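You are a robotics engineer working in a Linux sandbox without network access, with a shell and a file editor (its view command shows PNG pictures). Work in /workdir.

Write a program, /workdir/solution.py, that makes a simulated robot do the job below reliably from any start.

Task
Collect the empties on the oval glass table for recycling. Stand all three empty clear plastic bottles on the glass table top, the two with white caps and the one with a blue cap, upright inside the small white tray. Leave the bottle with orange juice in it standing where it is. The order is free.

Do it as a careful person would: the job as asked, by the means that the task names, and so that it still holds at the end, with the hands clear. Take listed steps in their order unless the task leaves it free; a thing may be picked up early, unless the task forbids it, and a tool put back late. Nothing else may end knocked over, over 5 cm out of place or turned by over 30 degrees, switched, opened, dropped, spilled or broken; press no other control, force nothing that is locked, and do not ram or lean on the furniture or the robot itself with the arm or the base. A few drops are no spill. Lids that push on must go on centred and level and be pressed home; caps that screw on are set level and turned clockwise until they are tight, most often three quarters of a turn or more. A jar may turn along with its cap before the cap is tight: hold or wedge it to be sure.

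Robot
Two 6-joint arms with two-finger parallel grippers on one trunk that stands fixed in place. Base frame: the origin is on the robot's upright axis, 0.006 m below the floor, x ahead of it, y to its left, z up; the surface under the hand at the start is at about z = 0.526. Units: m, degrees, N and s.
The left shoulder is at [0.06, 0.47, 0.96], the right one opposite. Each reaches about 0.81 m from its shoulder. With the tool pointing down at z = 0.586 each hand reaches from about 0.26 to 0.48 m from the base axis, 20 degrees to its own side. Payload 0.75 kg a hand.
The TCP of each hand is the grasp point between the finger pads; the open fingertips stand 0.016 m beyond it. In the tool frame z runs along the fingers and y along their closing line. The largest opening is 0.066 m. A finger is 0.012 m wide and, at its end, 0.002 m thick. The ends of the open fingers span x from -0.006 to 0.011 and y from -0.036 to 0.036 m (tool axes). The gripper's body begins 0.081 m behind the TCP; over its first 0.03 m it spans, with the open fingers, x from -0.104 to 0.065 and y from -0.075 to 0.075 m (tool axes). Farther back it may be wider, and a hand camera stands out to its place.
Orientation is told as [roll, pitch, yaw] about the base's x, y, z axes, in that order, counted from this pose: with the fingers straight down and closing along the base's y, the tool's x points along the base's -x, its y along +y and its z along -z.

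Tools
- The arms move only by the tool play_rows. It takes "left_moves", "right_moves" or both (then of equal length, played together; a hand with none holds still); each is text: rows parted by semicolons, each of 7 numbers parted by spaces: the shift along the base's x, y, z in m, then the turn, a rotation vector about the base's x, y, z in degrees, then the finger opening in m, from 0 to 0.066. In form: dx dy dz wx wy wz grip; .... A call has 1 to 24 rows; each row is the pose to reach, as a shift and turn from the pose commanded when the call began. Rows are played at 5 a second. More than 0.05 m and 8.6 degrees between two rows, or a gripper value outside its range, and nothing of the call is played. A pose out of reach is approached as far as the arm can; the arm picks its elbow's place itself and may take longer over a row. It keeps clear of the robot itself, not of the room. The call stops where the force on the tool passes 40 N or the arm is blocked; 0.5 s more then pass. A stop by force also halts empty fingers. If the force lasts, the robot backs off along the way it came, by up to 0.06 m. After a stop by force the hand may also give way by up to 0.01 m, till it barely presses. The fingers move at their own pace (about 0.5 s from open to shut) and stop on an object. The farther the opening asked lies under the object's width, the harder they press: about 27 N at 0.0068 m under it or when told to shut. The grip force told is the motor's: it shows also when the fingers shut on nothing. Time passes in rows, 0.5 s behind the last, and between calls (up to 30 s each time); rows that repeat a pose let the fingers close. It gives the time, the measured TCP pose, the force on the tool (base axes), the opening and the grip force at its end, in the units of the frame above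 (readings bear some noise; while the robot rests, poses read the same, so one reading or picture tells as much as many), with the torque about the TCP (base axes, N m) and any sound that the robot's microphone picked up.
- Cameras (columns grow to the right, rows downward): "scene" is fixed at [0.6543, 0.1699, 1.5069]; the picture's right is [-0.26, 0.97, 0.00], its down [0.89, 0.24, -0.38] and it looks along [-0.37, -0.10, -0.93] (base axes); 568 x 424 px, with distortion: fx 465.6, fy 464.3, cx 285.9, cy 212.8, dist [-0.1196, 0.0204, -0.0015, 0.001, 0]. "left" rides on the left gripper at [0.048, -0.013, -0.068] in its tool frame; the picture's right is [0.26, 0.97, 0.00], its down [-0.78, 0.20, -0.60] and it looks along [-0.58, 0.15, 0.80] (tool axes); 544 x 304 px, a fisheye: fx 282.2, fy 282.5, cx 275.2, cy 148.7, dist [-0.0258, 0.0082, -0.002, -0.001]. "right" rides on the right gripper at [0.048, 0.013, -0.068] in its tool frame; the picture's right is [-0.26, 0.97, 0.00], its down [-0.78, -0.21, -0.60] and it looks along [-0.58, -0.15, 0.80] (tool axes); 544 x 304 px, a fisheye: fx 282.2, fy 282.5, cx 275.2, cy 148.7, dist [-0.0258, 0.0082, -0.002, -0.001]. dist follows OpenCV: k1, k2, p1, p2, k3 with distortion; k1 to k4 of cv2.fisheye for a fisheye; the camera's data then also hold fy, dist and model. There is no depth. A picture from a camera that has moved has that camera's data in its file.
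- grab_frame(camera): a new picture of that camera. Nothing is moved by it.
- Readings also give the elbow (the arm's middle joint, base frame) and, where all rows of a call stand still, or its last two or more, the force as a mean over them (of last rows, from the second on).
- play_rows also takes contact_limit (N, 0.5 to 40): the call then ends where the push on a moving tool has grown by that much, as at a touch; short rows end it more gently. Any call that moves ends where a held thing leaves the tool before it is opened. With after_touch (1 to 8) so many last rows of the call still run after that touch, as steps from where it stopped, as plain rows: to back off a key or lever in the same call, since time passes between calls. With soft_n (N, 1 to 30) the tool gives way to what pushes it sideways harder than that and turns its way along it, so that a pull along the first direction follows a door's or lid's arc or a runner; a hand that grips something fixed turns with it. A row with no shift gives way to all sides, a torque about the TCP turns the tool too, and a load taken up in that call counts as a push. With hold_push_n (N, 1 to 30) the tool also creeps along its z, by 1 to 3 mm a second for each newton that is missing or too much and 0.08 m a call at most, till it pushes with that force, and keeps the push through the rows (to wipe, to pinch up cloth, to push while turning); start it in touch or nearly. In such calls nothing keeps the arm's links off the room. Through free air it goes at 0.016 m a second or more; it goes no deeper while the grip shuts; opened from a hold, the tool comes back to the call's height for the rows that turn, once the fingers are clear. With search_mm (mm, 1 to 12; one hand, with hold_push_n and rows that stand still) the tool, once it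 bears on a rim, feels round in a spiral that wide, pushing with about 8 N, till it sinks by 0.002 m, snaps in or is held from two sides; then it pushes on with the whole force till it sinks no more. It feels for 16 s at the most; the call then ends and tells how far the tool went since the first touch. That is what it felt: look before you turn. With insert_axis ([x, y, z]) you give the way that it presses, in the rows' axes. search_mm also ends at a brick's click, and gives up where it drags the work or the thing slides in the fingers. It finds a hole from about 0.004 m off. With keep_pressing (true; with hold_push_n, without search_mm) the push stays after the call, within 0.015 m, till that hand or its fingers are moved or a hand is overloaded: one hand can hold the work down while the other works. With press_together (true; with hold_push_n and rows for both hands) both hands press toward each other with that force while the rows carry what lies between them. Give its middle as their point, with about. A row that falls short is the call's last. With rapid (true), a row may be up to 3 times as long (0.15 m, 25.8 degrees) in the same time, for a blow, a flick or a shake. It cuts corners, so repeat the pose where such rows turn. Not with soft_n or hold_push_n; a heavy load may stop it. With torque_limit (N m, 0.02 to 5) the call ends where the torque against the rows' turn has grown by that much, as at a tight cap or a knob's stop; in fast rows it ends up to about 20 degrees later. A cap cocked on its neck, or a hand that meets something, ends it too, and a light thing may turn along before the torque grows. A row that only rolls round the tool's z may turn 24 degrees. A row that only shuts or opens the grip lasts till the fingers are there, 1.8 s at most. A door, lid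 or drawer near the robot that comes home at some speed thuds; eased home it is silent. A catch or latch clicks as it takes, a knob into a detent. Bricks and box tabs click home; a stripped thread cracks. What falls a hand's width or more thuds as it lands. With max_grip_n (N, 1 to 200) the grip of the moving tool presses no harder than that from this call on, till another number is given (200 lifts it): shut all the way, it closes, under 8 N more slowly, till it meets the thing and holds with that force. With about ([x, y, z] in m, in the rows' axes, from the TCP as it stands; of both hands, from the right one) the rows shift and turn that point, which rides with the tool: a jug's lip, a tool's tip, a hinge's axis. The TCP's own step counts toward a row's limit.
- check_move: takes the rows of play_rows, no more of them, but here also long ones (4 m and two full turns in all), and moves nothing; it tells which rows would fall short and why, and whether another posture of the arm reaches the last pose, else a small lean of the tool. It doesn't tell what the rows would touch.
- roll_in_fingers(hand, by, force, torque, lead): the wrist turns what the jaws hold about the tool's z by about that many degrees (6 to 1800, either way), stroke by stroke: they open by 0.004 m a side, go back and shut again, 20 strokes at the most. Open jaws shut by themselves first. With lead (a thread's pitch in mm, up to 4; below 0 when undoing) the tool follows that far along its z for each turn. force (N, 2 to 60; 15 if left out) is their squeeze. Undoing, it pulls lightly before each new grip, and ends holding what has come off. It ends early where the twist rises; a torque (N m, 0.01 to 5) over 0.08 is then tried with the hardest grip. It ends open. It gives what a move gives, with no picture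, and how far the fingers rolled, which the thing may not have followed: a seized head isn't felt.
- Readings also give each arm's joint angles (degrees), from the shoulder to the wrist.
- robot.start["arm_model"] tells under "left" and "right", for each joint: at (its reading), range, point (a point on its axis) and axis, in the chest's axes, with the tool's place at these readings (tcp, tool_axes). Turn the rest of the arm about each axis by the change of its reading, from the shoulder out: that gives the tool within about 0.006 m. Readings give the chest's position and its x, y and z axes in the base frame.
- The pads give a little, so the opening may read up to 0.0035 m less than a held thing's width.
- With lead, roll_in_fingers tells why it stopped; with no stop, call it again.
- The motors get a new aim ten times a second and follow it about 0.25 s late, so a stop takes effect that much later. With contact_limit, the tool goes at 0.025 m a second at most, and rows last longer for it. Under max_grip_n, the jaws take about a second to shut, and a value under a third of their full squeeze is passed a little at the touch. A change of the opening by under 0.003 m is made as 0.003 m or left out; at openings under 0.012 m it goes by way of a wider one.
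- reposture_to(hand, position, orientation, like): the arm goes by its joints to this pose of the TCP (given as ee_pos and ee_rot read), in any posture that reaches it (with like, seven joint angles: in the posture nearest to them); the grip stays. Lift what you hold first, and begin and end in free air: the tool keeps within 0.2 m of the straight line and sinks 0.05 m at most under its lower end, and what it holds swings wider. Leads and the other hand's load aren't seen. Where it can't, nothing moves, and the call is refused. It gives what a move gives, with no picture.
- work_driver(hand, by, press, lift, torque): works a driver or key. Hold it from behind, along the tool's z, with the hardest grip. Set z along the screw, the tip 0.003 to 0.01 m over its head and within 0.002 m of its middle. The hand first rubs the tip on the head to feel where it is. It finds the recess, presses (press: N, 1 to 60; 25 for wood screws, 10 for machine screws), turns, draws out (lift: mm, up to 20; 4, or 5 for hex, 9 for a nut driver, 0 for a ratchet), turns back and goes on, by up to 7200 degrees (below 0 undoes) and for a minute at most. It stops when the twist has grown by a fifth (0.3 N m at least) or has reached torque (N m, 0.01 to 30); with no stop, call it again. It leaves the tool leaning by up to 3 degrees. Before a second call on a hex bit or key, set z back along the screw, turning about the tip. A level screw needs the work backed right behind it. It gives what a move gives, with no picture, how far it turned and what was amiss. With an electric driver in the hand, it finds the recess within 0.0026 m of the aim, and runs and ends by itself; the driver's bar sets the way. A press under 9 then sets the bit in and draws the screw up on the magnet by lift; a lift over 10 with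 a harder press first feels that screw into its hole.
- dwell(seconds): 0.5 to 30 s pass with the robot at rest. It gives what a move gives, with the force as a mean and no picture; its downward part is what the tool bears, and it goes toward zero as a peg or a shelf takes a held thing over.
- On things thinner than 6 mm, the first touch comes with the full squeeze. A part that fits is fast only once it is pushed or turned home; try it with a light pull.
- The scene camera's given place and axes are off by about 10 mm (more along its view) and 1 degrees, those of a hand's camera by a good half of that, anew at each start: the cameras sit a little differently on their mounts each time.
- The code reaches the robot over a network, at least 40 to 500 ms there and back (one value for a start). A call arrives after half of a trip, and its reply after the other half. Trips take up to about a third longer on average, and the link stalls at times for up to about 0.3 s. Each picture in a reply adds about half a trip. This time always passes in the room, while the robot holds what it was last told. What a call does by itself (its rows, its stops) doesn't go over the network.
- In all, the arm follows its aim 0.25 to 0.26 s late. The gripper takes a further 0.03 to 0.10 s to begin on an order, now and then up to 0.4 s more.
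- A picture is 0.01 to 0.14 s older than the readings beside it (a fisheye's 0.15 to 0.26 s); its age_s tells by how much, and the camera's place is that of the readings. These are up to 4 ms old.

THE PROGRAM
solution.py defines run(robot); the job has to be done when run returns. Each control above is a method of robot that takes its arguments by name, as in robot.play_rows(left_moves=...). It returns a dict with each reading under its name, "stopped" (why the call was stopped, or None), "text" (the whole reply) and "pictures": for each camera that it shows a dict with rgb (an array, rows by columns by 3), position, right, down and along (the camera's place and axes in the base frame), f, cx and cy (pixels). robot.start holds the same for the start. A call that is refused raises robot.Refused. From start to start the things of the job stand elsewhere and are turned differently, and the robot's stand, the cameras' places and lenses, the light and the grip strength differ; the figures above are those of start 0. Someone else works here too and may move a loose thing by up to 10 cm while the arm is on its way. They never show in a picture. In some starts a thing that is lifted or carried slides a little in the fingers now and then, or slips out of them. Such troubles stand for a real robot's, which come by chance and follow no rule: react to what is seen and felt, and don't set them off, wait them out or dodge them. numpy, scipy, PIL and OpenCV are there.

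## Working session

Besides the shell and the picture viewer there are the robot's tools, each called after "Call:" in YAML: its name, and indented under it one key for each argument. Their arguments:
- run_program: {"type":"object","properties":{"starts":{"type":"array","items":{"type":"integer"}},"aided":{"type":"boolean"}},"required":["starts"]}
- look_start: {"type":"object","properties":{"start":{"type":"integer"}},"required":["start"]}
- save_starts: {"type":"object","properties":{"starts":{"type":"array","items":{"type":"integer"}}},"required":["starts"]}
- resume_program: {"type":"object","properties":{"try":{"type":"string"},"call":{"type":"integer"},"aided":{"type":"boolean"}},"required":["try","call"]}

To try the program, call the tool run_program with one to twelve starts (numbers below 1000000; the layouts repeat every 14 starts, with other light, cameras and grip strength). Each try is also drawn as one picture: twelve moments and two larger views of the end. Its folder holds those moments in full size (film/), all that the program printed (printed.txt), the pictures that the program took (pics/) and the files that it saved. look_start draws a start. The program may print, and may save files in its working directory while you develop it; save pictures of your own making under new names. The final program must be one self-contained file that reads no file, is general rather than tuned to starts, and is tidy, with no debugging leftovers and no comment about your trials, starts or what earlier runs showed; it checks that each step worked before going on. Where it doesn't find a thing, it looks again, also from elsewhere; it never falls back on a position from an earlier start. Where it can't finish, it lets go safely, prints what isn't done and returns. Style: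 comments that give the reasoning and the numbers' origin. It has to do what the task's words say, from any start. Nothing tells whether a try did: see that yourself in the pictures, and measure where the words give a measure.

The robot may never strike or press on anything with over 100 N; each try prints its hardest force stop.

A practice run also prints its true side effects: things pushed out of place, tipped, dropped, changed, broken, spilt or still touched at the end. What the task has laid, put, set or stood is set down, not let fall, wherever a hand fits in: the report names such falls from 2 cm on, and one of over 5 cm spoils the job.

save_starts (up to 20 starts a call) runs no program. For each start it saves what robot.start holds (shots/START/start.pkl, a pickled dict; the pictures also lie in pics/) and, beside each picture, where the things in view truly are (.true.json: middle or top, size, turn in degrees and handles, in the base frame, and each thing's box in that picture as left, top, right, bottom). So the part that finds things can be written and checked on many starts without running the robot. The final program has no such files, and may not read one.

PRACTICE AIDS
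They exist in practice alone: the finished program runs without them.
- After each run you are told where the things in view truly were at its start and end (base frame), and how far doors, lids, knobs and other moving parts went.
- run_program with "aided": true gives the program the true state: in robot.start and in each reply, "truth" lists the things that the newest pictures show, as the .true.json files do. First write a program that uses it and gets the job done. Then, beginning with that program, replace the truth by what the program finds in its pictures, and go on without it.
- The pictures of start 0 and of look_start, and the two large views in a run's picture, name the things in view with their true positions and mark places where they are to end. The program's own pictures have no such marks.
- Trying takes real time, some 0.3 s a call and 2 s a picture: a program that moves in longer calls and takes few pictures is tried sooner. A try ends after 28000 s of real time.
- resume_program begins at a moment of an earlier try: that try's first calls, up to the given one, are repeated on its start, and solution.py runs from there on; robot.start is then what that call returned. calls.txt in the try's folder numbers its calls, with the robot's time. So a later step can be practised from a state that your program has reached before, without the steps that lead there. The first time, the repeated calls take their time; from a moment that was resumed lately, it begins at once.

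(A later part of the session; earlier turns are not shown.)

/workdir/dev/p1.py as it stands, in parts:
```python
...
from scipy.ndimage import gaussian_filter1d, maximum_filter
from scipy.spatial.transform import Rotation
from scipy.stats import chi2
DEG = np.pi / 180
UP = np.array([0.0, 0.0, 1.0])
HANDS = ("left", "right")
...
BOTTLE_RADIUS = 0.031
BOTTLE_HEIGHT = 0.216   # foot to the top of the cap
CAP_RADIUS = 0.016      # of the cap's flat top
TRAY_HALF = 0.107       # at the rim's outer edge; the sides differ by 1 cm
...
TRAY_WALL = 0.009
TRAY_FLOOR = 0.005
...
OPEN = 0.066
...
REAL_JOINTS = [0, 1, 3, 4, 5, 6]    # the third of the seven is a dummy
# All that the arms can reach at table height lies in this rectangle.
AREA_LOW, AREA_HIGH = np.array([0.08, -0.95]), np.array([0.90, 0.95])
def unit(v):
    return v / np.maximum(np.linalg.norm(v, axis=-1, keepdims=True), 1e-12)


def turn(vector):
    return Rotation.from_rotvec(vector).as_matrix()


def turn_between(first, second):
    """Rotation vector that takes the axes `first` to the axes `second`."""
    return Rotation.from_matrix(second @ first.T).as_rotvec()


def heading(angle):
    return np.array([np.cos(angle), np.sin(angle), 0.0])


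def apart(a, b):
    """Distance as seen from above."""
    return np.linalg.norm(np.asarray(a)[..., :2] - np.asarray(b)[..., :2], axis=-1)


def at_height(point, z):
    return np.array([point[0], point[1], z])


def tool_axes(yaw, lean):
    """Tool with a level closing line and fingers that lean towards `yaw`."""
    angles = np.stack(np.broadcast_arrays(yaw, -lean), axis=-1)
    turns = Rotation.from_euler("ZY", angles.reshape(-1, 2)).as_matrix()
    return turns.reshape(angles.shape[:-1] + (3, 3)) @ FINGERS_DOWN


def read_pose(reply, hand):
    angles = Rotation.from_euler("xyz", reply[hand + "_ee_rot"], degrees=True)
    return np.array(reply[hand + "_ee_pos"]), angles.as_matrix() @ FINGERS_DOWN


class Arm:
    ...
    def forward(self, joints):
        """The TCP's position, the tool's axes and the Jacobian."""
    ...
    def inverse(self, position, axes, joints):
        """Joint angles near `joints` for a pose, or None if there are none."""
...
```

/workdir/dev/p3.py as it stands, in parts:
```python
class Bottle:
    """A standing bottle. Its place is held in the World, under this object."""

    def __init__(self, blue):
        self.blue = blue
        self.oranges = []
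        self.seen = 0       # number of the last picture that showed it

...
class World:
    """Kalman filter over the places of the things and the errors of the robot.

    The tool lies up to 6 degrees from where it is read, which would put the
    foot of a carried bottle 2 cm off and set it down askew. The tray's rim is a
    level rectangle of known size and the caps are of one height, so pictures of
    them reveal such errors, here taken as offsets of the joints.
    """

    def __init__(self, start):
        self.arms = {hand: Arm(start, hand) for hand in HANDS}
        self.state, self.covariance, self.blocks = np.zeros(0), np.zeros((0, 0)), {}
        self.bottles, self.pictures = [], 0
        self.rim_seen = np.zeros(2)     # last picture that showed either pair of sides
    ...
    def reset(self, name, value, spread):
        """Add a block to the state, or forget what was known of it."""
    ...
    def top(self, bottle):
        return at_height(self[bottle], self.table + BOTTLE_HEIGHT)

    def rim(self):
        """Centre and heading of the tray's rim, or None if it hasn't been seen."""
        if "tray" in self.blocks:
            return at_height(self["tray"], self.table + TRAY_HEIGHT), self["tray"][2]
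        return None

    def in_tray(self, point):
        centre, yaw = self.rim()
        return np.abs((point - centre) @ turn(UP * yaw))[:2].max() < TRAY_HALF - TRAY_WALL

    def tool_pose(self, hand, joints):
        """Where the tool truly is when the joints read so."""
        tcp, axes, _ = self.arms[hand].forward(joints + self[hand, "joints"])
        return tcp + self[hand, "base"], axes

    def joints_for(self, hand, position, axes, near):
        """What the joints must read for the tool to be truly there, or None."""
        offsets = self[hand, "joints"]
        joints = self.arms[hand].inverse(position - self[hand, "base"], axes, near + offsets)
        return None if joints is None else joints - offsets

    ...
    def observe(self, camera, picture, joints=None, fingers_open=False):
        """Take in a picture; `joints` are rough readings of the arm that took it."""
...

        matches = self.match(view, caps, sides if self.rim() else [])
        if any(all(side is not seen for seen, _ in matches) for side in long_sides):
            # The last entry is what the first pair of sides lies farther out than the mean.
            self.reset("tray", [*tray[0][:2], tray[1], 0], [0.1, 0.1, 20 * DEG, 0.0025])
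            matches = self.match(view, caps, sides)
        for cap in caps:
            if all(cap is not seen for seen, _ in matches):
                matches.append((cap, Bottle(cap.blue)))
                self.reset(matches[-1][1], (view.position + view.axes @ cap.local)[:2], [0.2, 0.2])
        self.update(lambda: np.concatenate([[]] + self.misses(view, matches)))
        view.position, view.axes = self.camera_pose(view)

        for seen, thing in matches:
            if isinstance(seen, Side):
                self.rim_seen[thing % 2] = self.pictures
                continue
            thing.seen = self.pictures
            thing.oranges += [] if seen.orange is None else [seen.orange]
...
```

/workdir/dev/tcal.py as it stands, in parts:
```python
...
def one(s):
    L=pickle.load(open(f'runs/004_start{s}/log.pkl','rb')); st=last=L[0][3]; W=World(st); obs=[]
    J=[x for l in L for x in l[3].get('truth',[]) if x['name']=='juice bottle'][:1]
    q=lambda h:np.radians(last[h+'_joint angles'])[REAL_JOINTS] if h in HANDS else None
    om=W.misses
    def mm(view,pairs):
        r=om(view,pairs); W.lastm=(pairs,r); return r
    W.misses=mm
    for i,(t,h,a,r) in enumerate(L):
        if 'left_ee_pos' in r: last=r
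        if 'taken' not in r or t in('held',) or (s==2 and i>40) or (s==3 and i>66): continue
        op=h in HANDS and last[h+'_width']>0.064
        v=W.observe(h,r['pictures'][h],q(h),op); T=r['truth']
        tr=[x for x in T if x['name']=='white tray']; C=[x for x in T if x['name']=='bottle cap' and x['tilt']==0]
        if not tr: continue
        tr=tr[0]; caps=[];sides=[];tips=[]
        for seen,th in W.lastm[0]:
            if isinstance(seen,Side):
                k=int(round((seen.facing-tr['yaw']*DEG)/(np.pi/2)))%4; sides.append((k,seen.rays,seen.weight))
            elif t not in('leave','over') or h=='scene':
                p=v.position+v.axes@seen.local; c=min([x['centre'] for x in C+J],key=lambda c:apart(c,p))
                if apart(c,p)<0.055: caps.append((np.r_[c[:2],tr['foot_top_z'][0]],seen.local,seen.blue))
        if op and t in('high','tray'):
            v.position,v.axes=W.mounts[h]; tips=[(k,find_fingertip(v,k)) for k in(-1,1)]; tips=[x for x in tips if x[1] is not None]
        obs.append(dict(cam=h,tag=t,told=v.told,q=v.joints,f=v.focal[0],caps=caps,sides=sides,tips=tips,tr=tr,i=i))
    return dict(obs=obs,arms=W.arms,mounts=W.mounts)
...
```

```bash
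cd /workdir && cat > dev/p4.py <<'E'


class Setback(Exception):
    """A step didn't work out. The job makes things safe and looks again."""


class Planner:
    """Chooses poses and ways that are in reach and clear of trunk and bottles."""

    # Outline of fingers, camera, rail and motor in tool axes, for y of either
    # sign, as wide as the robot takes them when it keeps off its own trunk.
    HULL = np.array([[x, side * y, z] for side in (-1, 1) for x, y, z in (
        (0.01, 0.049, 0.016), (-0.01, 0.049, 0.016), (0.0, 0.017, 0.016),
        (0.027, 0.061, -0.06), (-0.027, 0.061, -0.06), (0.065, 0.018, -0.06), (0.065, 0.018, -0.09),
        (0.02, 0.075, -0.081), (-0.02, 0.075, -0.081), (0.035, 0.018, -0.05), (-0.12, 0.025, -0.11))])
    TRUNK_X, TRUNK_Z = 0.177, 0.825     # the robot won't go behind and below this edge
    REACH = 0.600       # shoulder to wrist, 6 mm short of a straight elbow
    WRIST = 0.200       # wrist to TCP
    COMFORT = 0.020     # room to spare that is worth seeking
    YAWS = np.arange(-90, 91, 15) * DEG     # counted from the arm's own direction
    LEANS = np.arange(-30, 56, 5) * DEG

    def __init__(self, world):
        self.world = world
        self.caution = 0.0      # grows when the robot finds a pose out of reach after all

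    def bearing(self, hand, points):
        way = points - self.world.arms[hand].shoulder
        return np.arctan2(way[..., 1], way[..., 0])

    def tops(self, without=None):
        return [self.world.top(b) for b in self.world.bottles if b is not without]

    def strain(self, hand, positions, axes, tops, carrying=False):
        """For each pose: 0 with room to spare, 1 with none, infinite if it won't do."""
        shoulder = self.world.arms[hand].shoulder
        wrist = positions - self.WRIST * axes[..., 2]
        hull = positions[..., None, :] + self.HULL @ np.swapaxes(axes, -1, -2)
        room = [self.REACH - self.caution - np.linalg.norm(wrist - shoulder, axis=-1),
                apart(wrist, shoulder) - 0.16,  # any nearer, the arm folds onto itself
                np.maximum(hull[..., 0] - self.TRUNK_X, hull[..., 2] - self.TRUNK_Z).min(axis=-1) - self.caution]
        for top in tops:
            above = hull[..., 2] - top[2]
            # The neck begins to widen 3 cm under the top.
            beside = apart(hull, top) - np.where(above > -0.03, CAP_RADIUS, BOTTLE_RADIUS)
            room.append(np.maximum(above, beside).min(axis=-1) - 0.003)
            if carrying:
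                # The foot is a long lever from the fingers, so its gaps count half.
                gap = np.maximum(positions[..., 2] - GRIP_HEIGHT - top[2], apart(positions, top) - 2 * BOTTLE_RADIUS)
                room.append(gap / 2)
        room = np.min(room, axis=0)
        return np.where(room < 0, np.inf, np.maximum(1 - room / self.COMFORT, 0) ** 2)

    def viewpoint(self, hand, target, distance, yaw=None, lean=-10 * DEG):
        """Cost and pose for a picture of `target`, turned like (yaw, lean) if it can be."""
        ahead = self.bearing(hand, target)
        yaws, leans = np.meshgrid(ahead + self.YAWS, self.LEANS)
        axes = tool_axes(yaws, leans)
        # A little above the picture's middle, where the fingers hide nothing.
        offset, mount = self.world.mounts[hand]
        positions = target - axes @ (offset + distance * mount @ unit(np.array([0, -0.18, 1])))
        costs = (np.abs(leans - lean) + 0.5 * np.abs(yaws - (ahead if yaw is None else yaw))
                 + self.strain(hand, positions, axes, self.tops()))
        best = np.unravel_index(costs.argmin(), costs.shape)
        return costs[best], (positions[best], axes[best])

    def stances(self, hand, grip, tops):
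        """For each lean, the cost and best yaw for holding a bottle at `grip` and above it.

        Leaning the fingers outwards gains reach. The bottle keeps its angle to
        the fingers, so it has to be set down with the lean that it was taken with.
        """
        yaws = self.bearing(hand, grip) + self.YAWS
        axes = tool_axes(yaws, self.LEANS[:, None])
        costs = self.LEANS[:, None] ** 2 + 0.1 * np.abs(self.LEANS[:, None]) + 0.05 * np.abs(self.YAWS)
        for position in (grip, at_height(grip, self.world.table + CARRY_HEIGHT)):
            costs = costs + 0.5 * self.strain(hand, np.broadcast_to(position, axes.shape[:-1]), axes, tops, True)
        return costs.min(axis=1), yaws[costs.argmin(axis=1)]

    def slots(self, tops):
        """The TCP's place for a bottle in each quarter of the tray that has room."""
        centre, yaw = self.world.rim()
        centre = at_height(centre, self.world.table + TRAY_FLOOR + GRIP_HEIGHT)
        limit = TRAY_HALF - TRAY_WALL - BOTTLE_RADIUS + self.world["tray"][3] * np.array([1, -1])
        # 20 mm from the walls leaves some 30 mm between neighbours; other gaps
        # are for when a neighbour stands off its place.
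        gaps = sorted(itertools.product(np.arange(0.008, 0.05, 0.004), repeat=2),
                      key=lambda gap: apart(gap, (0.02, 0.02)))
        slots = []
        for quarter in itertools.product((-1, 1), repeat=2):
            places = centre + (quarter * (limit - gaps)) @ turn(UP * yaw)[:, :2].T
            slots += [p for p in places if all(apart(p, top) > 2 * BOTTLE_RADIUS + 0.018 for top in tops)][:1]
        return slots

    def transfer(self, hands, grip, slot, tops):
        """The easiest way to take a bottle from `grip` to `slot`."""
        options = []
        for hand in hands:
            (take, yaws), (leave, _) = self.stances(hand, grip, tops), self.stances(hand, slot, tops)
            best = np.argmin(take + leave)
            options.append(Transfer(take[best] + leave[best], hand, self.LEANS[best], yaws[best], slot))
        return min(options, key=lambda option: option.cost)

    def next_transfer(self, waiting, first=None, hands=HANDS):
        """The bottle to move now and how, so that the others' moves stay easy too.

        `first` and `hands` narrow the choice for this move only.
        """
        world = self.world
        fixed = [world.top(b) for b in world.bottles if b not in waiting]

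        def search(bottles, slots, standing, choice, hands):
            # A bottle that has to be left costs far more than any move.
            best = (100.0 * len(bottles), None, None)
            for bottle, i in itertools.product(choice, range(len(slots))):
                rest = [b for b in bottles if b is not bottle]
                move = self.transfer(hands, world.grip(bottle), slots[i], standing + [world.top(b) for b in rest])
                if move.cost < best[0]:
                    placed = standing + [slots[i] + (BOTTLE_HEIGHT - GRIP_HEIGHT) * UP]
                    total = move.cost + search(rest, slots[:i] + slots[i + 1:], placed, rest, HANDS)[0]
                    best = min(best, (total, bottle, move), key=lambda option: option[0])
            return best

        return search(waiting, self.slots(fixed), fixed, [first] if first else waiting, hands)[1:]

    def raised(self, hand, position, axes, z):
        """The place at least z high above a pose, drawn in as far as the reach demands."""
        position = at_height(position, max(position[2], z))
        arm = position - self.WRIST * axes[:, 2] - self.world.arms[hand].shoulder
        excess = np.hypot(*arm[:2]) - np.sqrt((self.REACH - 0.012 - self.caution) ** 2 - arm[2] ** 2)
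        return position - max(excess, 0) * unit(at_height(arm, 0))

    def route(self, hand, lean, ends, yaws, tops):
        """Poses that carry a bottle between two places, round the others or else over them."""
        ends = np.array(ends)
        twists = np.array(yaws) - self.bearing(hand, ends)

        def axes_at(points):
            gone, left = apart(points, ends[0]), apart(points, ends[1])
            return tool_axes(self.bearing(hand, points) + np.interp(gone / (gone + left + 1e-9), (0, 1), twists), lean)

        over = self.world.table + GRIP_HEIGHT + BOTTLE_HEIGHT + 0.045
        nodes = [*ends, *(self.raised(hand, end, axes_at(end), over) for end in ends)]
        nodes += [at_height(top, ends[1, 2]) + 0.125 * heading(k * np.pi / 4) for top in tops for k in range(8)]
        nodes += [ends.mean(axis=0) + [0.1, 0, 0]]   # a way round the trunk
        nodes = np.array(nodes)
        points = np.linspace(nodes[:, None], nodes, 16)
        strain = self.strain(hand, points, axes_at(points), tops, True)
        # Each corner counts as 5 cm, and a tight stretch up to 30 times its length.
        costs = 0.05 + np.linalg.norm(nodes[:, None] - nodes, axis=-1) * (1 + 30 * strain.mean(axis=0))
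        totals, onward = dijkstra(np.where(np.isfinite(costs), costs, 0), indices=1, return_predecessors=True)
        if not np.isfinite(totals[0]):
            raise Setback("there is no clear way to the tray")
        way, node = [], 0
        while node != 1:
            way += [*along_line(nodes[node], nodes[onward[node]])]
            node = onward[node]
        return [(point, axes_at(point)) for point in way[:-1]] + [(ends[1], tool_axes(yaws[1], lean))]


class Hands:
    """Moves the tools to true poses, allowing for the soft, sticky joints."""

    # Measured on the first three joints: how far they give for each N m, and how
    # far friction leaves them behind their command when they turn up or down.
    GIVE = np.array([0.30, 0.42, 0.13, 0, 0, 0]) * DEG
    LAG_UP = np.array([0.06, 0.88, 0.25, 0, 0, 0]) * DEG
    LAG_DOWN = np.array([0.06, 1.34, 0.29, 0, 0, 0]) * DEG

    def __init__(self, robot, world, planner):
        self.robot, self.world, self.planner = robot, world, planner
        self.reply = robot.start
        self.opening = {hand: OPEN for hand in HANDS}

    def joints(self, hand):
        """The joints' readings, made finer than 0.1 degree by the TCP's."""
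        rough = np.radians(self.reply[hand + "_joint angles"])[REAL_JOINTS]
        fine = self.world.arms[hand].inverse(*read_pose(self.reply, hand), rough)
        return rough if fine is None else fine

    def pose(self, hand):
        return self.world.tool_pose(hand, self.joints(hand))

    def width(self, hand):
        return self.reply[hand + "_width"]

    def holds(self, hand):
        return self.opening[hand] == 0 and self.width(hand) > 0.012

    def solve(self, hand, poses):
        path = [self.joints(hand)]
        for pose in poses:
            path.append(self.world.joints_for(hand, *pose, path[-1]))
            if path[-1] is None:
                raise Setback("a pose is out of reach")
        return path

    def rows(self, hand, poses):
        """Text of the rows that lead from the first of the poses through the others."""
        (origin, origin_axes), opening = poses[0], self.opening[hand]
        return ";".join(" ".join(f"{value:.4f}" for value in
                                 (*(position - origin), *turn_between(origin_axes, axes) / DEG, opening))
                        for position, axes in poses[1:])

    def check_reach(self, hand, poses):
        """Ask the robot whether it can take these poses, before anything is touched."""
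        readings = [self.world.arms[hand].forward(joints)[:2] for joints in self.solve(hand, poses)]
        if "fall short" in self.robot.check_move(**{hand + "_moves": self.rows(hand, readings)})["text"]:
            self.planner.caution += 0.004
            raise Setback("a pose is out of reach")

    def play(self, hand, poses, **options):
        for first in range(0, len(poses) - 1, 24):
            self.reply = self.robot.play_rows(**{hand + "_moves": self.rows(hand, poses[first:first + 25])}, **options)
            if self.reply["stopped"]:
                raise Setback(self.reply["stopped"])

    def follow(self, hand, poses, pace):
        """Go through true poses, `pace` metres a row, turning the joints evenly between them."""
        arm, path = self.world.arms[hand], self.solve(hand, poses)
        # The force reading is the motors' torque, told as a force at the wrist,
        # so it shows how far the command is ahead of the joints now.
        _, axes, jacobian = arm.forward(path[0])
        force = np.array(self.reply[hand + "_force"])
        lag = -self.GIVE * (jacobian.T @ np.r_[force, np.cross(-Planner.WRIST * axes[:, 2], force)])
        commands = [arm.forward(path[0] + lag)[:2]]
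        for before, after in zip(path, path[1:]):
            count = int(np.abs(after - before).max() / (0.1 * DEG)) + 1
            # Friction builds up over the first fifth of a degree or so.
            limit = 5 * np.abs(after - before) / count
            for joints in np.linspace(before, after, count + 1)[1:]:
                lag = lag + np.clip(np.where(after > before, self.LAG_UP, -self.LAG_DOWN) - lag, -limit, limit)
                command = arm.forward(joints + lag)[:2]
                if (np.linalg.norm(command[0] - commands[-1][0]) > pace
                        or np.trace(command[1] @ commands[-1][1].T) < 1 + 2 * np.cos(7 * DEG)):
                    commands.append(command)
        # The last row is repeated so that the arm is at rest for a picture.
        self.play(hand, commands + [command] * 3)
        if np.linalg.norm(self.pose(hand)[0] - poses[-1][0]) > 0.02:
            raise Setback("the arm didn't get where it was sent")

    def straight(self, hand, position, axes, pace=0.012):
        here, here_axes = self.pose(hand)
        points = along_line(here, position)
        twist = turn_between(here_axes, axes) / len(points)
        self.follow(hand, [(point, turn(twist * k) @ here_axes) for k, point in enumerate(points, 1)], pace)

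    def settle(self, hand, position, axes):
        """A straight move, and up to two more for what friction leaves of it."""
        for _ in range(3):
            self.straight(hand, position, axes)
            if np.linalg.norm(self.pose(hand)[0] - position) < 0.0025:
                break

    def travel(self, hand, position, axes):
        """Take an empty hand to a pose: directly if that is clear, else over everything."""
        start, goal = self.solve(hand, [(position, axes)])
        points, turns = zip(*(self.world.tool_pose(hand, joints) for joints in np.linspace(start, goal, 30)))
        strain = self.planner.strain(hand, np.array(points), np.array(turns), self.planner.tops())
        poses = []
        if not strain.max() <= min(1, max(strain[0], strain[-1]) + 0.05):
            for end, end_axes in (self.pose(hand), (position, axes)):
                poses.append((self.planner.raised(hand, end, end_axes, TRAVEL_Z), end_axes))
        self.follow(hand, poses + [(position, axes)], 0.035)

    def park(self, hand):
        """Swing an arm out to its side, clear of the other arm and of the scene camera's view."""
        yaw = 60 * DEG * (1 if hand == "left" else -1)
        position = at_height(self.world.arms[hand].shoulder + 0.3 * heading(yaw), 1.0)
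        if np.linalg.norm(self.pose(hand)[0] - position) > 0.04:
            self.travel(hand, position, tool_axes(yaw, 0.0))

    def set_fingers(self, hand, opening):
        self.opening[hand] = opening
        self.play(hand, [self.pose(hand)] * 3, max_grip_n=GRIP_FORCE)

    def touch_down(self, hand, lowest):
        """Lower the held bottle till it stands; it must by the time the TCP is at `lowest`.

        Friction upsets the robot's own force stop, so go in steps of 2.5 mm:
        in free air the tool follows each, and on the floor it stalls while the
        upward force grows by 2 to 9 N a step.
        """
        forces, stalls = [], 0
        while self.pose(hand)[0][2] > lowest:
            position, axes = self.pose(hand)
            self.play(hand, [(position, axes), (position - 0.0025 * UP, axes)])
            forces.append(self.reply[hand + "_force"][2])
            stalls = stalls + 1 if position[2] - self.pose(hand)[0][2] < 0.001 else 0
            grown = forces[-1] - np.median(forces[:-1] or forces)
            if grown > 7 or (stalls and grown > 3) or stalls == 4:
                return
        raise Setback("the bottle found nothing to stand on")
E
cat > dev/p5.py <<'E'


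class Job:
    def __init__(self, robot):
        self.robot = robot
        self.world = World(robot.start)
        self.planner = Planner(self.world)
        self.hands = Hands(robot, self.world, self.planner)
        self.origin = None      # where the bottle in the hand was taken from

    def empties(self):
        return [b for b in self.world.bottles if b.kind in ("white", "blue")]

    def waiting(self):
        return [b for b in self.empties() if not self.world.in_tray(self.world.top(b))]

    def look(self, camera):
        picture = self.robot.grab_frame(camera=camera)["pictures"][camera]
        if camera not in HANDS:
            return self.world.observe(camera, picture)
        return self.world.observe(camera, picture, self.hands.joints(camera),
                                  self.hands.width(camera) > OPEN - 0.001)

    def look_at(self, target, distance, hands=HANDS, **preferred):
        """Take a picture with whichever hand gets there best. False if none does."""
        views = {hand: self.planner.viewpoint(hand, target, distance, **preferred) for hand in hands}
        hand = min(views, key=lambda hand: views[hand][0] + 0.01 * apart(target, self.world.arms[hand].shoulder))
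        cost, pose = views[hand]
        if not np.isfinite(cost):
            return False
        self.hands.park(HANDS[1 - HANDS.index(hand)])
        self.hands.travel(hand, *pose)
        self.look(hand)
        return True

    def confirm(self, bottle):
        """The last picture was aimed at this bottle: if it isn't in it, it has gone."""
        if bottle.seen < self.world.pictures:
            self.world.forget(bottle)
        return bottle in self.world.bottles

    def survey(self):
        """Find the tray and all four bottles anew, by the hands' cameras where need be."""
        world = self.world

        def complete():
            kinds = [b.kind for b in world.bottles]
            return world.rim_seen.min() >= since and "juice" in kinds and len(self.empties()) >= 3

        for hand in HANDS:
            self.hands.park(hand)
        self.look("scene")
        since = world.pictures
        if world.rim() and not complete():
            self.look_at(world.rim()[0], TRAY_VIEW)
        for bottle in list(world.bottles):
            if bottle.seen < since or bottle.kind == "unknown":
                self.look_at(world.top(bottle), FAR_VIEW)
                self.confirm(bottle)
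        # A hand's camera takes in about 0.2 by 0.3 m between the fingers.
        spots = [np.array([x, y, world.table + BOTTLE_HEIGHT])
                 for x in (0.28, 0.45, 0.62) for y in np.linspace(-0.72, 0.72, 7)]
        known = np.mean(self.planner.tops() or spots, axis=0)
        for spot in sorted(spots, key=lambda spot: apart(spot, known)):
            if not complete():
                self.look_at(spot, 0.33)
        if not world.rim():
            raise Setback("the tray wasn't found")

    def take(self, bottle, hand):
        """Look closely at a bottle, grip its cap and lift it. Returns the move that is begun."""
        world, planner, hands = self.world, self.planner, self.hands

        def check():
            if not self.confirm(bottle) or bottle not in self.waiting():
                raise Setback("the empty bottle isn't where it was")

        # The rim shows how this hand is tilted, and the cap where it truly is.
        self.look_at(world.rim()[0], TRAY_VIEW, [hand])
        if self.look_at(world.top(bottle), FAR_VIEW, [hand]):
            check()
        _, move = planner.next_transfer(self.waiting(), bottle, [hand])
        if move is None:
            raise Setback("the bottle is out of reach")
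        axes = tool_axes(move.yaw, move.lean)
        if self.look_at(world.top(bottle), NEAR_VIEW, [hand], yaw=move.yaw, lean=min(move.lean, 0)):
            check()
        grip = world.grip(bottle)
        lifted = at_height(grip, world.table + CARRY_HEIGHT)
        way = self.way_to(move, move.slot, lifted, move.yaw, planner.tops(bottle))
        hands.check_reach(hand, [(grip, axes), (lifted, axes), way[-1], (move.slot, way[-1][1])])

        # From 4 cm up the fingertips are still 1.5 cm over the cap.
        hands.straight(hand, grip + 0.04 * UP, axes)
        hands.settle(hand, grip, axes)
        self.look(hand)
        # Leaning further than 20 degrees, the camera sees the cap's top too flat to judge.
        if move.lean < 20 * DEG:
            check()
        if np.linalg.norm(world.grip(bottle) - hands.pose(hand)[0]) > 0.0025:
            hands.settle(hand, world.grip(bottle), axes)
        self.origin = hands.pose(hand)[0], move
        hands.set_fingers(hand, 0)
        # The cap is 33 mm wide, and the pads give by up to 3.5 mm.
        if not 0.028 < hands.width(hand) < 0.036:
            hands.set_fingers(hand, OPEN)
            raise Setback("the fingers didn't close on the cap")
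        world.forget(bottle)
        hands.straight(hand, at_height(self.origin[0], lifted[2]), axes)
        return move

    def way_to(self, move, place, start, start_yaw, tops):
        """Poses that carry the bottle from `start` to above `place`."""
        costs, yaws = self.planner.stances(move.hand, place, tops)
        row = np.argmin(np.abs(Planner.LEANS - move.lean))
        if not np.isfinite(costs[row]):
            raise Setback("the place for the bottle is out of reach")
        ends = start, at_height(place, self.world.table + CARRY_HEIGHT)
        return self.planner.route(move.hand, move.lean, ends, (start_yaw, yaws[row]), tops)

    def carry(self, move, place):
        """Bring the held bottle above a place; returns the tool's axes there."""
        position, axes = self.hands.pose(move.hand)
        way = self.way_to(move, place, position, np.arctan2(-axes[0, 1], axes[1, 1]), self.planner.tops())
        self.hands.follow(move.hand, way, 0.02)
        return way[-1][1]

    def deliver(self, move):
        """Carry the held bottle over the tray, make sure that is still there, and stand it in."""
        world, slot = self.world, move.slot
        for _ in range(4):
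            axes = self.carry(move, slot)
            since = world.pictures
            self.look("scene")
            self.look(move.hand)
            if world.rim_seen.max() <= since:
                # Back where the bottle came from, the arm hides less of the tray.
                self.carry(move, self.origin[0])
                self.look("scene")
            slots = self.planner.slots(self.planner.tops())
            if world.rim_seen.max() <= since or not slots:
                break
            slot = min(slots, key=lambda place: apart(place, slot))
            if apart(slot, self.hands.pose(move.hand)[0]) < 0.012:
                return self.set_down(move.hand, slot, axes)
        raise Setback("no free place in the tray was seen")

    def set_down(self, hand, place, axes):
        hands = self.hands
        # A cap that has slid down the pads by 2 cm is about to leave them, so
        # from that height on the foot may touch.
        hands.settle(hand, place + 0.022 * UP, axes)
        hands.touch_down(hand, place[2] - 0.02)
        self.let_go(hand)

    def let_go(self, hand):
        """Open the fingers and take them up off the cap without brushing it."""
        world, hands = self.world, self.hands
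        if hands.holds(hand):
            # A gap of 4 mm a side lets the bottle settle but not rock.
            hands.set_fingers(hand, 0.041)
        hands.set_fingers(hand, OPEN)
        self.look(hand)
        position, axes = hands.pose(hand)
        for top in self.planner.tops():
            if 0.008 < apart(top, position) < 0.03 and position[2] < top[2] + 0.02:
                position = at_height(top, position[2])
                hands.straight(hand, position, axes)
        hands.straight(hand, self.planner.raised(hand, position, axes, world.table + GRIP_HEIGHT + 0.07), axes)

    def recover(self):
        """After a setback: stand a held bottle back where it was, and free the fingers."""
        for hand in HANDS:
            if self.hands.holds(hand):
                place, move = self.origin
                position, axes = self.hands.pose(hand)
                self.hands.straight(hand, at_height(position, self.world.table + CARRY_HEIGHT), axes)
                self.set_down(hand, place, self.carry(move, place))
            elif self.hands.opening[hand] < OPEN or self.hands.pose(hand)[0][2] < self.world.table + 0.25:
                self.let_go(hand)

    def step(self):
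        """Put one more bottle into the tray. False if there is none that can be."""
        self.recover()
        self.survey()
        bottle, move = self.planner.next_transfer(self.waiting())
        if bottle:
            self.deliver(self.take(bottle, move.hand))
        return bottle is not None


def run(robot):
    job = Job(robot)
    # Three bottles and the last look take four rounds; the rest are for setbacks.
    for _ in range(12):
        try:
            if not job.step():
                break
        except (Setback, robot.Refused) as setback:
            print(f"Looking again: {setback}")
    done = len(job.empties()) - len(job.waiting()) if job.world.rim() else 0
    print("All three empties stand in the tray." if done >= 3 else
          f"Not done: only {done} of the three empties were seen standing in the tray.")
E
cat > dev/p9.py <<'E'


import pickle as _pickle, sys as _sys, traceback as _tb
_run, _Job = run, Job
class _Spy:
    def __init__(s, robot):
        s._r = robot; s.start = robot.start; s.Refused = robot.Refused; s.log = [('start', 'start', {}, robot.start, None)]; s.job = None
    def __getattr__(s, name):
        def call(**kw):
            f, names = _sys._getframe(1), []
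            while f and f.f_code.co_name not in ('step', 'run'):
                names.append(f.f_code.co_name); f = f.f_back
            rep = getattr(s._r, name)(**kw); w = s.job.world
            st = {k: w[k].copy() for k in w.blocks if not isinstance(k, Bottle)}; st['bottles'] = [(b.kind, w[b].copy(), b.seen) for b in w.bottles]
            s.log.append(('/'.join(n for n in names[::-1] if n not in ('play', 'follow')), name, kw, rep, st)); return rep
        return call
class Job(_Job):
    def __init__(s, robot):
        robot.job = s; _Job.__init__(s, robot)
def run(robot):
    spy = _Spy(robot)
    try: _run(spy)
    except Exception: print(_tb.format_exc()[-900:])
    finally: _pickle.dump(spy.log, open('log.pkl', 'wb'))
E
python3 - <<'E'
s=open('/workdir/dev/p1.py').read()
s=s.replace("from scipy.spatial","from scipy.sparse.csgraph import dijkstra\nfrom scipy.spatial")
s=s.replace("# All that the arms",'''
# How the job is done.
GRIP_HEIGHT = 0.207     # TCP over the bottle's foot: the cap's side spans 0.202 to 0.216
GRIP_FORCE = 25         # N, ample for an empty bottle and harmless to its cap
CARRY_HEIGHT = GRIP_HEIGHT + 0.125  # the foot clears the tray and a 0.10 m drinking glass
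TRAVEL_Z = 0.89         # an empty hand clears bottles and trunk
TRAY_VIEW, FAR_VIEW, NEAR_VIEW = 0.42, 0.23, 0.14   # distances of a hand's camera
# All that the arms''')
s=s.replace("def tool_axes(",'''def along_line(start, end):
    """Points at most 2 cm apart, up to and including `end`."""
    return np.linspace(start, end, int(np.linalg.norm(end - start) / 0.02) + 2)[1:]


def tool_axes(''')
open('/workdir/dev/p1.py','w').write(s)
s=open('/workdir/dev/p3.py').read()
s=s.replace('''        return at_height(self[bottle], self.table + BOTTLE_HEIGHT)
''','''        return at_height(self[bottle], self.table + bottle.floor + BOTTLE_HEIGHT)

    def grip(self, bottle):
        return self.top(bottle) - (BOTTLE_HEIGHT - GRIP_HEIGHT) * UP

    def forget(self, bottle):
        self.bottles = [b for b in self.bottles if b is not bottle]
''')
s=s.replace('''    def __init__(self, blue):
        self.blue = blue
''','''    def __init__(self, blue, floor):
        self.blue = blue
        self.floor = floor  # height over the table of what it stands on
''')
s=s.replace('''                matches.append((cap, Bottle(cap.blue)))
                self.reset(matches[-1][1], (view.position + view.axes @ cap.local)[:2], [0.2, 0.2])
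''','''                top = view.position + view.axes @ cap.local
                matches.append((cap, Bottle(cap.blue, TRAY_FLOOR if self.in_tray(top) else 0.0)))
                self.reset(matches[-1][1], top[:2], [0.2, 0.2])
''')
s=s.replace('''    def in_tray(self, point):
''','''    def in_tray(self, point):
        if not self.rim():
            return False
''')
open('/workdir/dev/p3.py','w').write(s)
s=open('/workdir/dev/p4.py').read()
s=s.replace("class Planner:",'''# One bottle's move: the hand, its lean, its yaw at the bottle and the TCP's place in the tray.
Transfer = namedtuple("Transfer", "cost hand lean yaw slot")


class Planner:''')
open('/workdir/dev/p4.py','w').write(s)
E
cat > dev/mk.sh <<'E'
#!/bin/sh
# mk.sh [final]
cd /workdir; if [ "$1" = final ]; then cat dev/p[1-8].py > solution.py; else cat dev/p[1-9].py > solution.py; fi; python3 -m py_compile solution.py
E
chmod +x dev/mk.sh; dev/mk.sh
cat > dev/tplan.py <<'E'
import pickle,sys,glob,time,json; sys.path.insert(0,'dev')
exec(''.join(open(f).read() for f in sorted(glob.glob('dev/p[1-8].py'))))
from multiprocessing import Pool
cv2.setNumThreads(1); np.set_printoptions(precision=3,suppress=True,linewidth=170)
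def one(s):
    st=pickle.load(open(f'shots/{s}/start.pkl','rb')); W=World(st); P=Planner(W); T={}
    L=pickle.load(open(glob.glob(f'runs/00[345]_start{s%14}/log.pkl')[-1],'rb')) if 0 else None
    for c in('scene','left','right'):
        j=json.load(open(f'shots/{s}/pics/000_{c}.true.json')); j=j if isinstance(j,list) else j['things']
        for t in j:
            if 'centre' in t: T[t['name'],tuple(t['centre'])]=t
    for t in T.values():
        if t['name']=='white tray': W.reset('tray',[*t['centre'][:2],t['yaw']*DEG,0.0025],[1]*4); W.reset('table',[t['centre'][2]-.04],[1])
        if t['name'] in('empty water bottle','juice bottle'):
            b=Bottle(False,0); b.oranges=[t['name'][0]=='j']; W.reset(b,t['centre'][:2],[1,1]); W.bottles.append(b)
    J=Job.__new__(Job); J.world,J.planner=W,P; out=f'{s} n{len(W.bottles)}'; t0=time.time()
    while J.waiting():
        b,m=P.next_transfer(J.waiting())
        if not b: out+=' NONE'; break
        g=W.grip(b); vs=[P.viewpoint(m.hand,t,d)[0] for t,d in((W.rim()[0],TRAY_VIEW),(W.top(b),FAR_VIEW),(W.top(b),NEAR_VIEW))]
        try: way=J.way_to(m,m.slot,at_height(g,W.table+CARRY_HEIGHT),m.yaw,P.tops(b))
        except Setback as e: out+=' '+str(e); break
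        pts=np.array([w[0] for w in way]); gap=min(apart(pts,t).min() for t in P.tops(b))-.062
        out+=' | %s c%.2f l%d y%d gap%d det%d up%d v%s'%(m.hand[0],m.cost,round(m.lean/DEG),round((m.yaw-P.bearing(m.hand,g))/DEG),gap*1e3,(np.linalg.norm(np.diff(pts,axis=0),axis=1).sum()-apart(pts[0],pts[-1]))*100,np.ptp(pts[:,2])*100,','.join('%.1f'%v for v in vs))
        W.reset(b,m.slot[:2],[1,1]); b.floor=.005
    return out+' %.0fs'%(time.time()-t0)
if __name__=='__main__':
    for o in Pool(2).map(one,eval(sys.argv[1])): print(o)
E
python3 dev/tplan.py "[*range(15),28,42,17,16]"
```

```text
0 n4 | l c1.11 l40 y0 gap63 det0 up0 v0.0,0.4,0.6 | l c0.00 l0 y0 gap71 det0 up0 v0.0,0.0,0.0 | l c0.11 l0 y0 gap27 det1 up0 v0.0,0.0,0.0 1s
1 n4 | r c0.04 l5 y0 gap42 det0 up0 v0.0,0.0,0.0 | r c0.03 l5 y0 gap71 det0 up0 v0.0,0.0,0.0 | r c0.11 l0 y0 gap27 det4 up0 v0.0,0.0,0.0 1s
2 n4 | l c0.00 l0 y0 gap34 det0 up0 v0.0,0.0,0.0 | l c0.01 l0 y0 gap37 det0 up0 v0.0,0.0,0.0 | r c0.19 l0 y0 gap27 det4 up0 v0.0,0.0,0.0 1s
3 n4 | l c0.47 l25 y0 gap146 det0 up0 v0.0,0.3,0.4 | l c0.09 l0 y-90 gap71 det0 up0 v0.0,0.0,0.3 | l c0.11 l0 y0 gap26 det0 up0 v0.0,0.0,0.0 1s
4 n4 | l c0.00 l0 y0 gap199 det0 up0 v0.0,0.0,0.0 | r c0.03 l5 y0 gap69 det0 up0 v0.1,0.0,0.0 | l c0.20 l0 y30 gap26 det4 up0 v0.0,0.1,0.2 1s
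5 n4 | r c0.03 l0 y0 gap98 det0 up0 v0.0,0.1,0.1 | r c0.00 l0 y0 gap71 det0 up0 v0.0,0.0,0.0 | l c0.11 l0 y0 gap26 det0 up0 v0.0,0.0,0.0 1s
6 n4 | l c0.00 l0 y0 gap59 det0 up0 v0.1,0.0,0.0 | r c0.57 l25 y0 gap26 det0 up0 v0.3,0.0,0.0 | l c0.09 l5 y0 gap30 det13 up0 v0.1,0.2,0.2 1s
7 n4 | l c0.00 l0 y0 gap138 det0 up0 v0.0,0.0,0.0 | l c0.00 l0 y0 gap48 det0 up0 v0.0,0.0,0.0 | l c0.11 l0 y0 gap27 det9 up0 v0.0,0.0,0.0 1s
8 n4 | r c0.03 l5 y0 gap64 det0 up0 v0.0,0.0,0.0 | r c0.18 l10 y0 gap-40 det29 up13 v0.0,0.2,0.3 | r c0.11 l0 y0 gap26 det2 up0 v0.0,0.0,0.0 1s
9 n4 | r c0.31 l20 y0 gap152 det0 up0 v0.1,0.0,0.0 | r c0.01 l0 y0 gap37 det0 up0 v0.1,0.0,0.0 | r c0.14 l5 y0 gap26 det16 up0 v0.1,0.0,0.0 1s
10 n4 | l c0.00 l0 y0 gap78 det0 up0 v0.0,0.0,0.0 | l c0.00 l0 y0 gap71 det0 up0 v0.0,0.0,0.0 | l c0.11 l0 y0 gap26 det19 up0 v0.0,0.0,0.0 1s
11 n4 | r c0.00 l0 y0 gap139 det0 up0 v0.0,0.0,0.0 | r c0.10 l10 y0 gap54 det1 up0 v0.0,0.0,0.0 | r c0.11 l0 y0 gap27 det0 up0 v0.0,0.0,0.0 1s
12 n4 | r c0.00 l0 y0 gap90 det0 up0 v0.0,0.0,0.0 | r c0.47 l25 y0 gap71 det0 up0 v0.0,0.3,0.4 | r c0.13 l0 y0 gap27 det0 up0 v0.0,0.0,0.0 1s
13 n4 | r c0.32 l20 y0 gap127 det0 up0 v0.1,0.0,0.0 | l c0.31 l20 y0 gap61 det0 up0 v0.3,0.0,0.0 | r c0.11 l0 y0 gap26 det5 up0 v0.1,0.0,0.0 1s
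14 n4 | l c1.11 l40 y0 gap63 det0 up0 v0.0,0.4,0.6 | l c0.00 l0 y0 gap71 det0 up0 v0.0,0.0,0.0 | l c0.11 l0 y0 gap27 det1 up0 v0.0,0.0,0.0 1s
28 n4 | l c1.11 l40 y0 gap63 det0 up0 v0.0,0.4,0.6 | l c0.00 l0 y0 gap71 det0 up0 v0.0,0.0,0.0 | l c0.11 l0 y0 gap27 det1 up0 v0.0,0.0,0.0 1s
42 n4 | l c1.11 l40 y0 gap63 det0 up0 v0.0,0.4,0.6 | l c0.00 l0 y0 gap71 det0 up0 v0.0,0.0,0.0 | l c0.11 l0 y0 gap27 det1 up0 v0.0,0.0,0.0 1s
17 n4 | l c0.09 l0 y-90 gap97 det0 up0 v0.0,0.0,0.3 | l c0.47 l25 y0 gap71 det0 up0 v0.0,0.3,0.4 | l c0.11 l0 y0 gap26 det8 up0 v0.0,0.0,0.0 1s
16 n4 | l c0.00 l0 y0 gap34 det0 up0 v0.0,0.0,0.0 | l c0.01 l0 y0 gap37 det0 up0 v0.0,0.0,0.0 | r c0.19 l0 y0 gap27 det4 up0 v0.0,0.0,0.0 1s<string>:816: RuntimeWarning: invalid value encountered in multiply
<string>:816: RuntimeWarning: invalid value encountered in multiply
```

```bash
cd /workdir && python3 - <<'E'
s=open('/workdir/dev/p4.py').read()
s=s.replace("costs = 0.05 + np.linalg.norm(nodes[:, None] - nodes, axis=-1) * (1","costs = (0.05 + np.linalg.norm(nodes[:, None] - nodes, axis=-1)) * (1")
s=s.replace('''        options = []
        for hand in hands:
''','''        options = []
        detours = 0.03 * sum(apart(along_line(grip, slot), top).min() < 2 * BOTTLE_RADIUS + 0.02 for top in tops)
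        for hand in hands:
''').replace("Transfer(take[best] + leave[best], hand","Transfer(take[best] + leave[best] + detours, hand")
open('/workdir/dev/p4.py','w').write(s)
E
dev/mk.sh
```

```text
(no output)
```

Call:
run_program:
  starts: [15,14,16]
  aided: true

```text
start 15: the program ran to its end; ended at 286 s after 182 calls; force stops 0; side effects: none; picture: runs/008_start15/film.png
truly, at the start (base frame, m): empty water bottle middle [0.498, -0.591, 0.632], turned 34.0 degrees; white tray middle [0.637, -0.385, 0.566], turned -43.0 degrees; empty water bottle middle [0.424, -0.505, 0.632], turned 150.0 degrees; empty water bottle middle [0.456, -0.204, 0.632], turned 165.0 degrees; bottle cap middle [0.349, -0.343, 0.735], turned -166.0 degrees; bottle cap middle [0.424, -0.505, 0.735], turned 150.0 degrees; bottle cap middle [0.498, -0.591, 0.735], turned 34.0 degrees; bottle cap middle [0.456, -0.204, 0.735], turned 165.0 degrees; juice bottle middle [0.349, -0.343, 0.632], turned -166.0 degrees
truly, at the end (base frame, m): empty water bottle middle [0.576, -0.382, 0.637], turned 54.0 degrees; white tray middle [0.637, -0.385, 0.566], turned -43.0 degrees; empty water bottle middle [0.643, -0.453, 0.637], turned 160.0 degrees; empty water bottle middle [0.626, -0.317, 0.637], turned 150.0 degrees
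Looking again: the empty bottle isn't where it was
Looking again: the empty bottle isn't where it was
Looking again: the empty bottle isn't where it was
Looking again: the empty bottle isn't where it was
Looking again: the empty bottle isn't where it was
Looking again: the empty bottle isn't where it was
All three empties stand in the tray.

start 14: the program ran to its end; ended at 143 s after 74 calls; force stops 0; side effects: bottle sideboard is still touched; bottle sideboard/cap is still touched; picture: runs/008_start14/film.png
truly, at the start (base frame, m): empty water bottle middle [0.416, -0.137, 0.632], turned -160.0 degrees; white tray middle [0.531, 0.211, 0.566], turned 143.0 degrees; empty water bottle middle [0.359, 0.026, 0.632], turned 161.0 degrees; empty water bottle middle [0.397, 0.325, 0.632], turned -69.0 degrees; bottle cap middle [0.359, 0.026, 0.735], turned 161.0 degrees; bottle cap middle [0.397, 0.325, 0.735], turned -69.0 degrees; bottle cap middle [0.416, -0.137, 0.735], turned -160.0 degrees; bottle cap middle [0.235, 0.186, 0.735], turned -166.0 degrees; juice bottle middle [0.235, 0.186, 0.632], turned -166.0 degrees
truly, at the end (base frame, m): empty water bottle middle [0.416, -0.139, 0.761], turned -151.0 degrees; white tray middle [0.531, 0.211, 0.566], turned 143.0 degrees; empty water bottle middle [0.359, 0.026, 0.632], turned 161.0 degrees; empty water bottle middle [0.515, 0.276, 0.637], turned -69.0 degrees; bottle cap middle [0.417, -0.14, 0.864], turned -151.0 degrees; bottle cap middle [0.359, 0.026, 0.735], turned 161.0 degrees; bottle cap middle [0.235, 0.186, 0.735], turned -166.0 degrees; crumpled tissue middle [0.604, -0.33, 0.537]; used glass middle [0.65, 0.079, 0.576], turned -136.0 degrees; bottle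 cap middle [0.515, 0.276, 0.74], turned -69.0 degrees; juice bottle middle [0.235, 0.186, 0.632], turned -166.0 degrees
Looking again: the empty bottle isn't where it was
Looking again: the empty bottle isn't where it was
Looking again: there is no clear way to the tray
Looking again: the place for the bottle is out of reach
Looking again: the place for the bottle is out of reach
Looking again: the place for the bottle is out of reach
Looking again: the place for the bottle is out of reach
Looking again: the place for the bottle is out of reach
Looking again: the place for the bottle is out of reach
Looking again: the place for the bottle is out of reach
Looking again: the place for the bottle is out of reach
Not done: only 1 of the three empties were seen standing in the tray.

start 16: the program ran to its end; ended at 93 s after 53 calls; force stops 0; side effects: none; picture: runs/008_start16/film.png
truly, at the start (base frame, m): empty water bottle middle [0.287, 0.438, 0.626], turned -104.0 degrees; white tray middle [0.273, 0.091, 0.56], turned 98.0 degrees; empty water bottle middle [0.4, 0.268, 0.626], turned 166.0 degrees; empty water bottle middle [0.443, -0.094, 0.626], turned 125.0 degrees; bottle cap middle [0.287, 0.438, 0.729], turned -104.0 degrees; bottle cap middle [0.447, 0.006, 0.729], turned -24.0 degrees; bottle cap middle [0.443, -0.094, 0.729], turned 125.0 degrees; bottle cap middle [0.4, 0.268, 0.729], turned 166.0 degrees; juice bottle middle [0.447, 0.006, 0.626], turned -24.0 degrees; used glass middle [0.181, 0.393, 0.57], turned 6.0 degrees; crumpled tissue middle [0.469, 0.686, 0.531]; pack of surface wipes middle [0.322, 0.738, 0.546], turned 21.0 degrees
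truly, at the end (base frame, m): empty water bottle middle [0.287, 0.438, 0.626], turned -104.0 degrees; white tray middle [0.273, 0.091, 0.56], turned 98.0 degrees; empty water bottle middle [0.4, 0.268, 0.626], turned 166.0 degrees; empty water bottle middle [0.239, 0.04, 0.631], turned -118.0 degrees; bottle cap middle [0.447, 0.006, 0.729], turned -24.0 degrees; juice bottle middle [0.447, 0.006, 0.626], turned -24.0 degrees; bottle cap middle [0.239, 0.04, 0.734], turned -118.0 degrees; bottle cap middle [0.287, 0.438, 0.729], turned -104.0 degrees
Looking again: the arm didn't get where it was sent
Looking again: the arm didn't get where it was sent
Looking again: the arm didn't get where it was sent
Looking again: the arm didn't get where it was sent
Looking again: the arm didn't get where it was sent
Looking again: the arm didn't get where it was sent
Looking again: the arm didn't get where it was sent
Looking again: the arm didn't get where it was sent
Looking again: the arm didn't get where it was sent
Looking again: the arm didn't get where it was sent
Looking again: the arm didn't get where it was sent
Not done: only 1 of the three empties were seen standing in the tray.
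```

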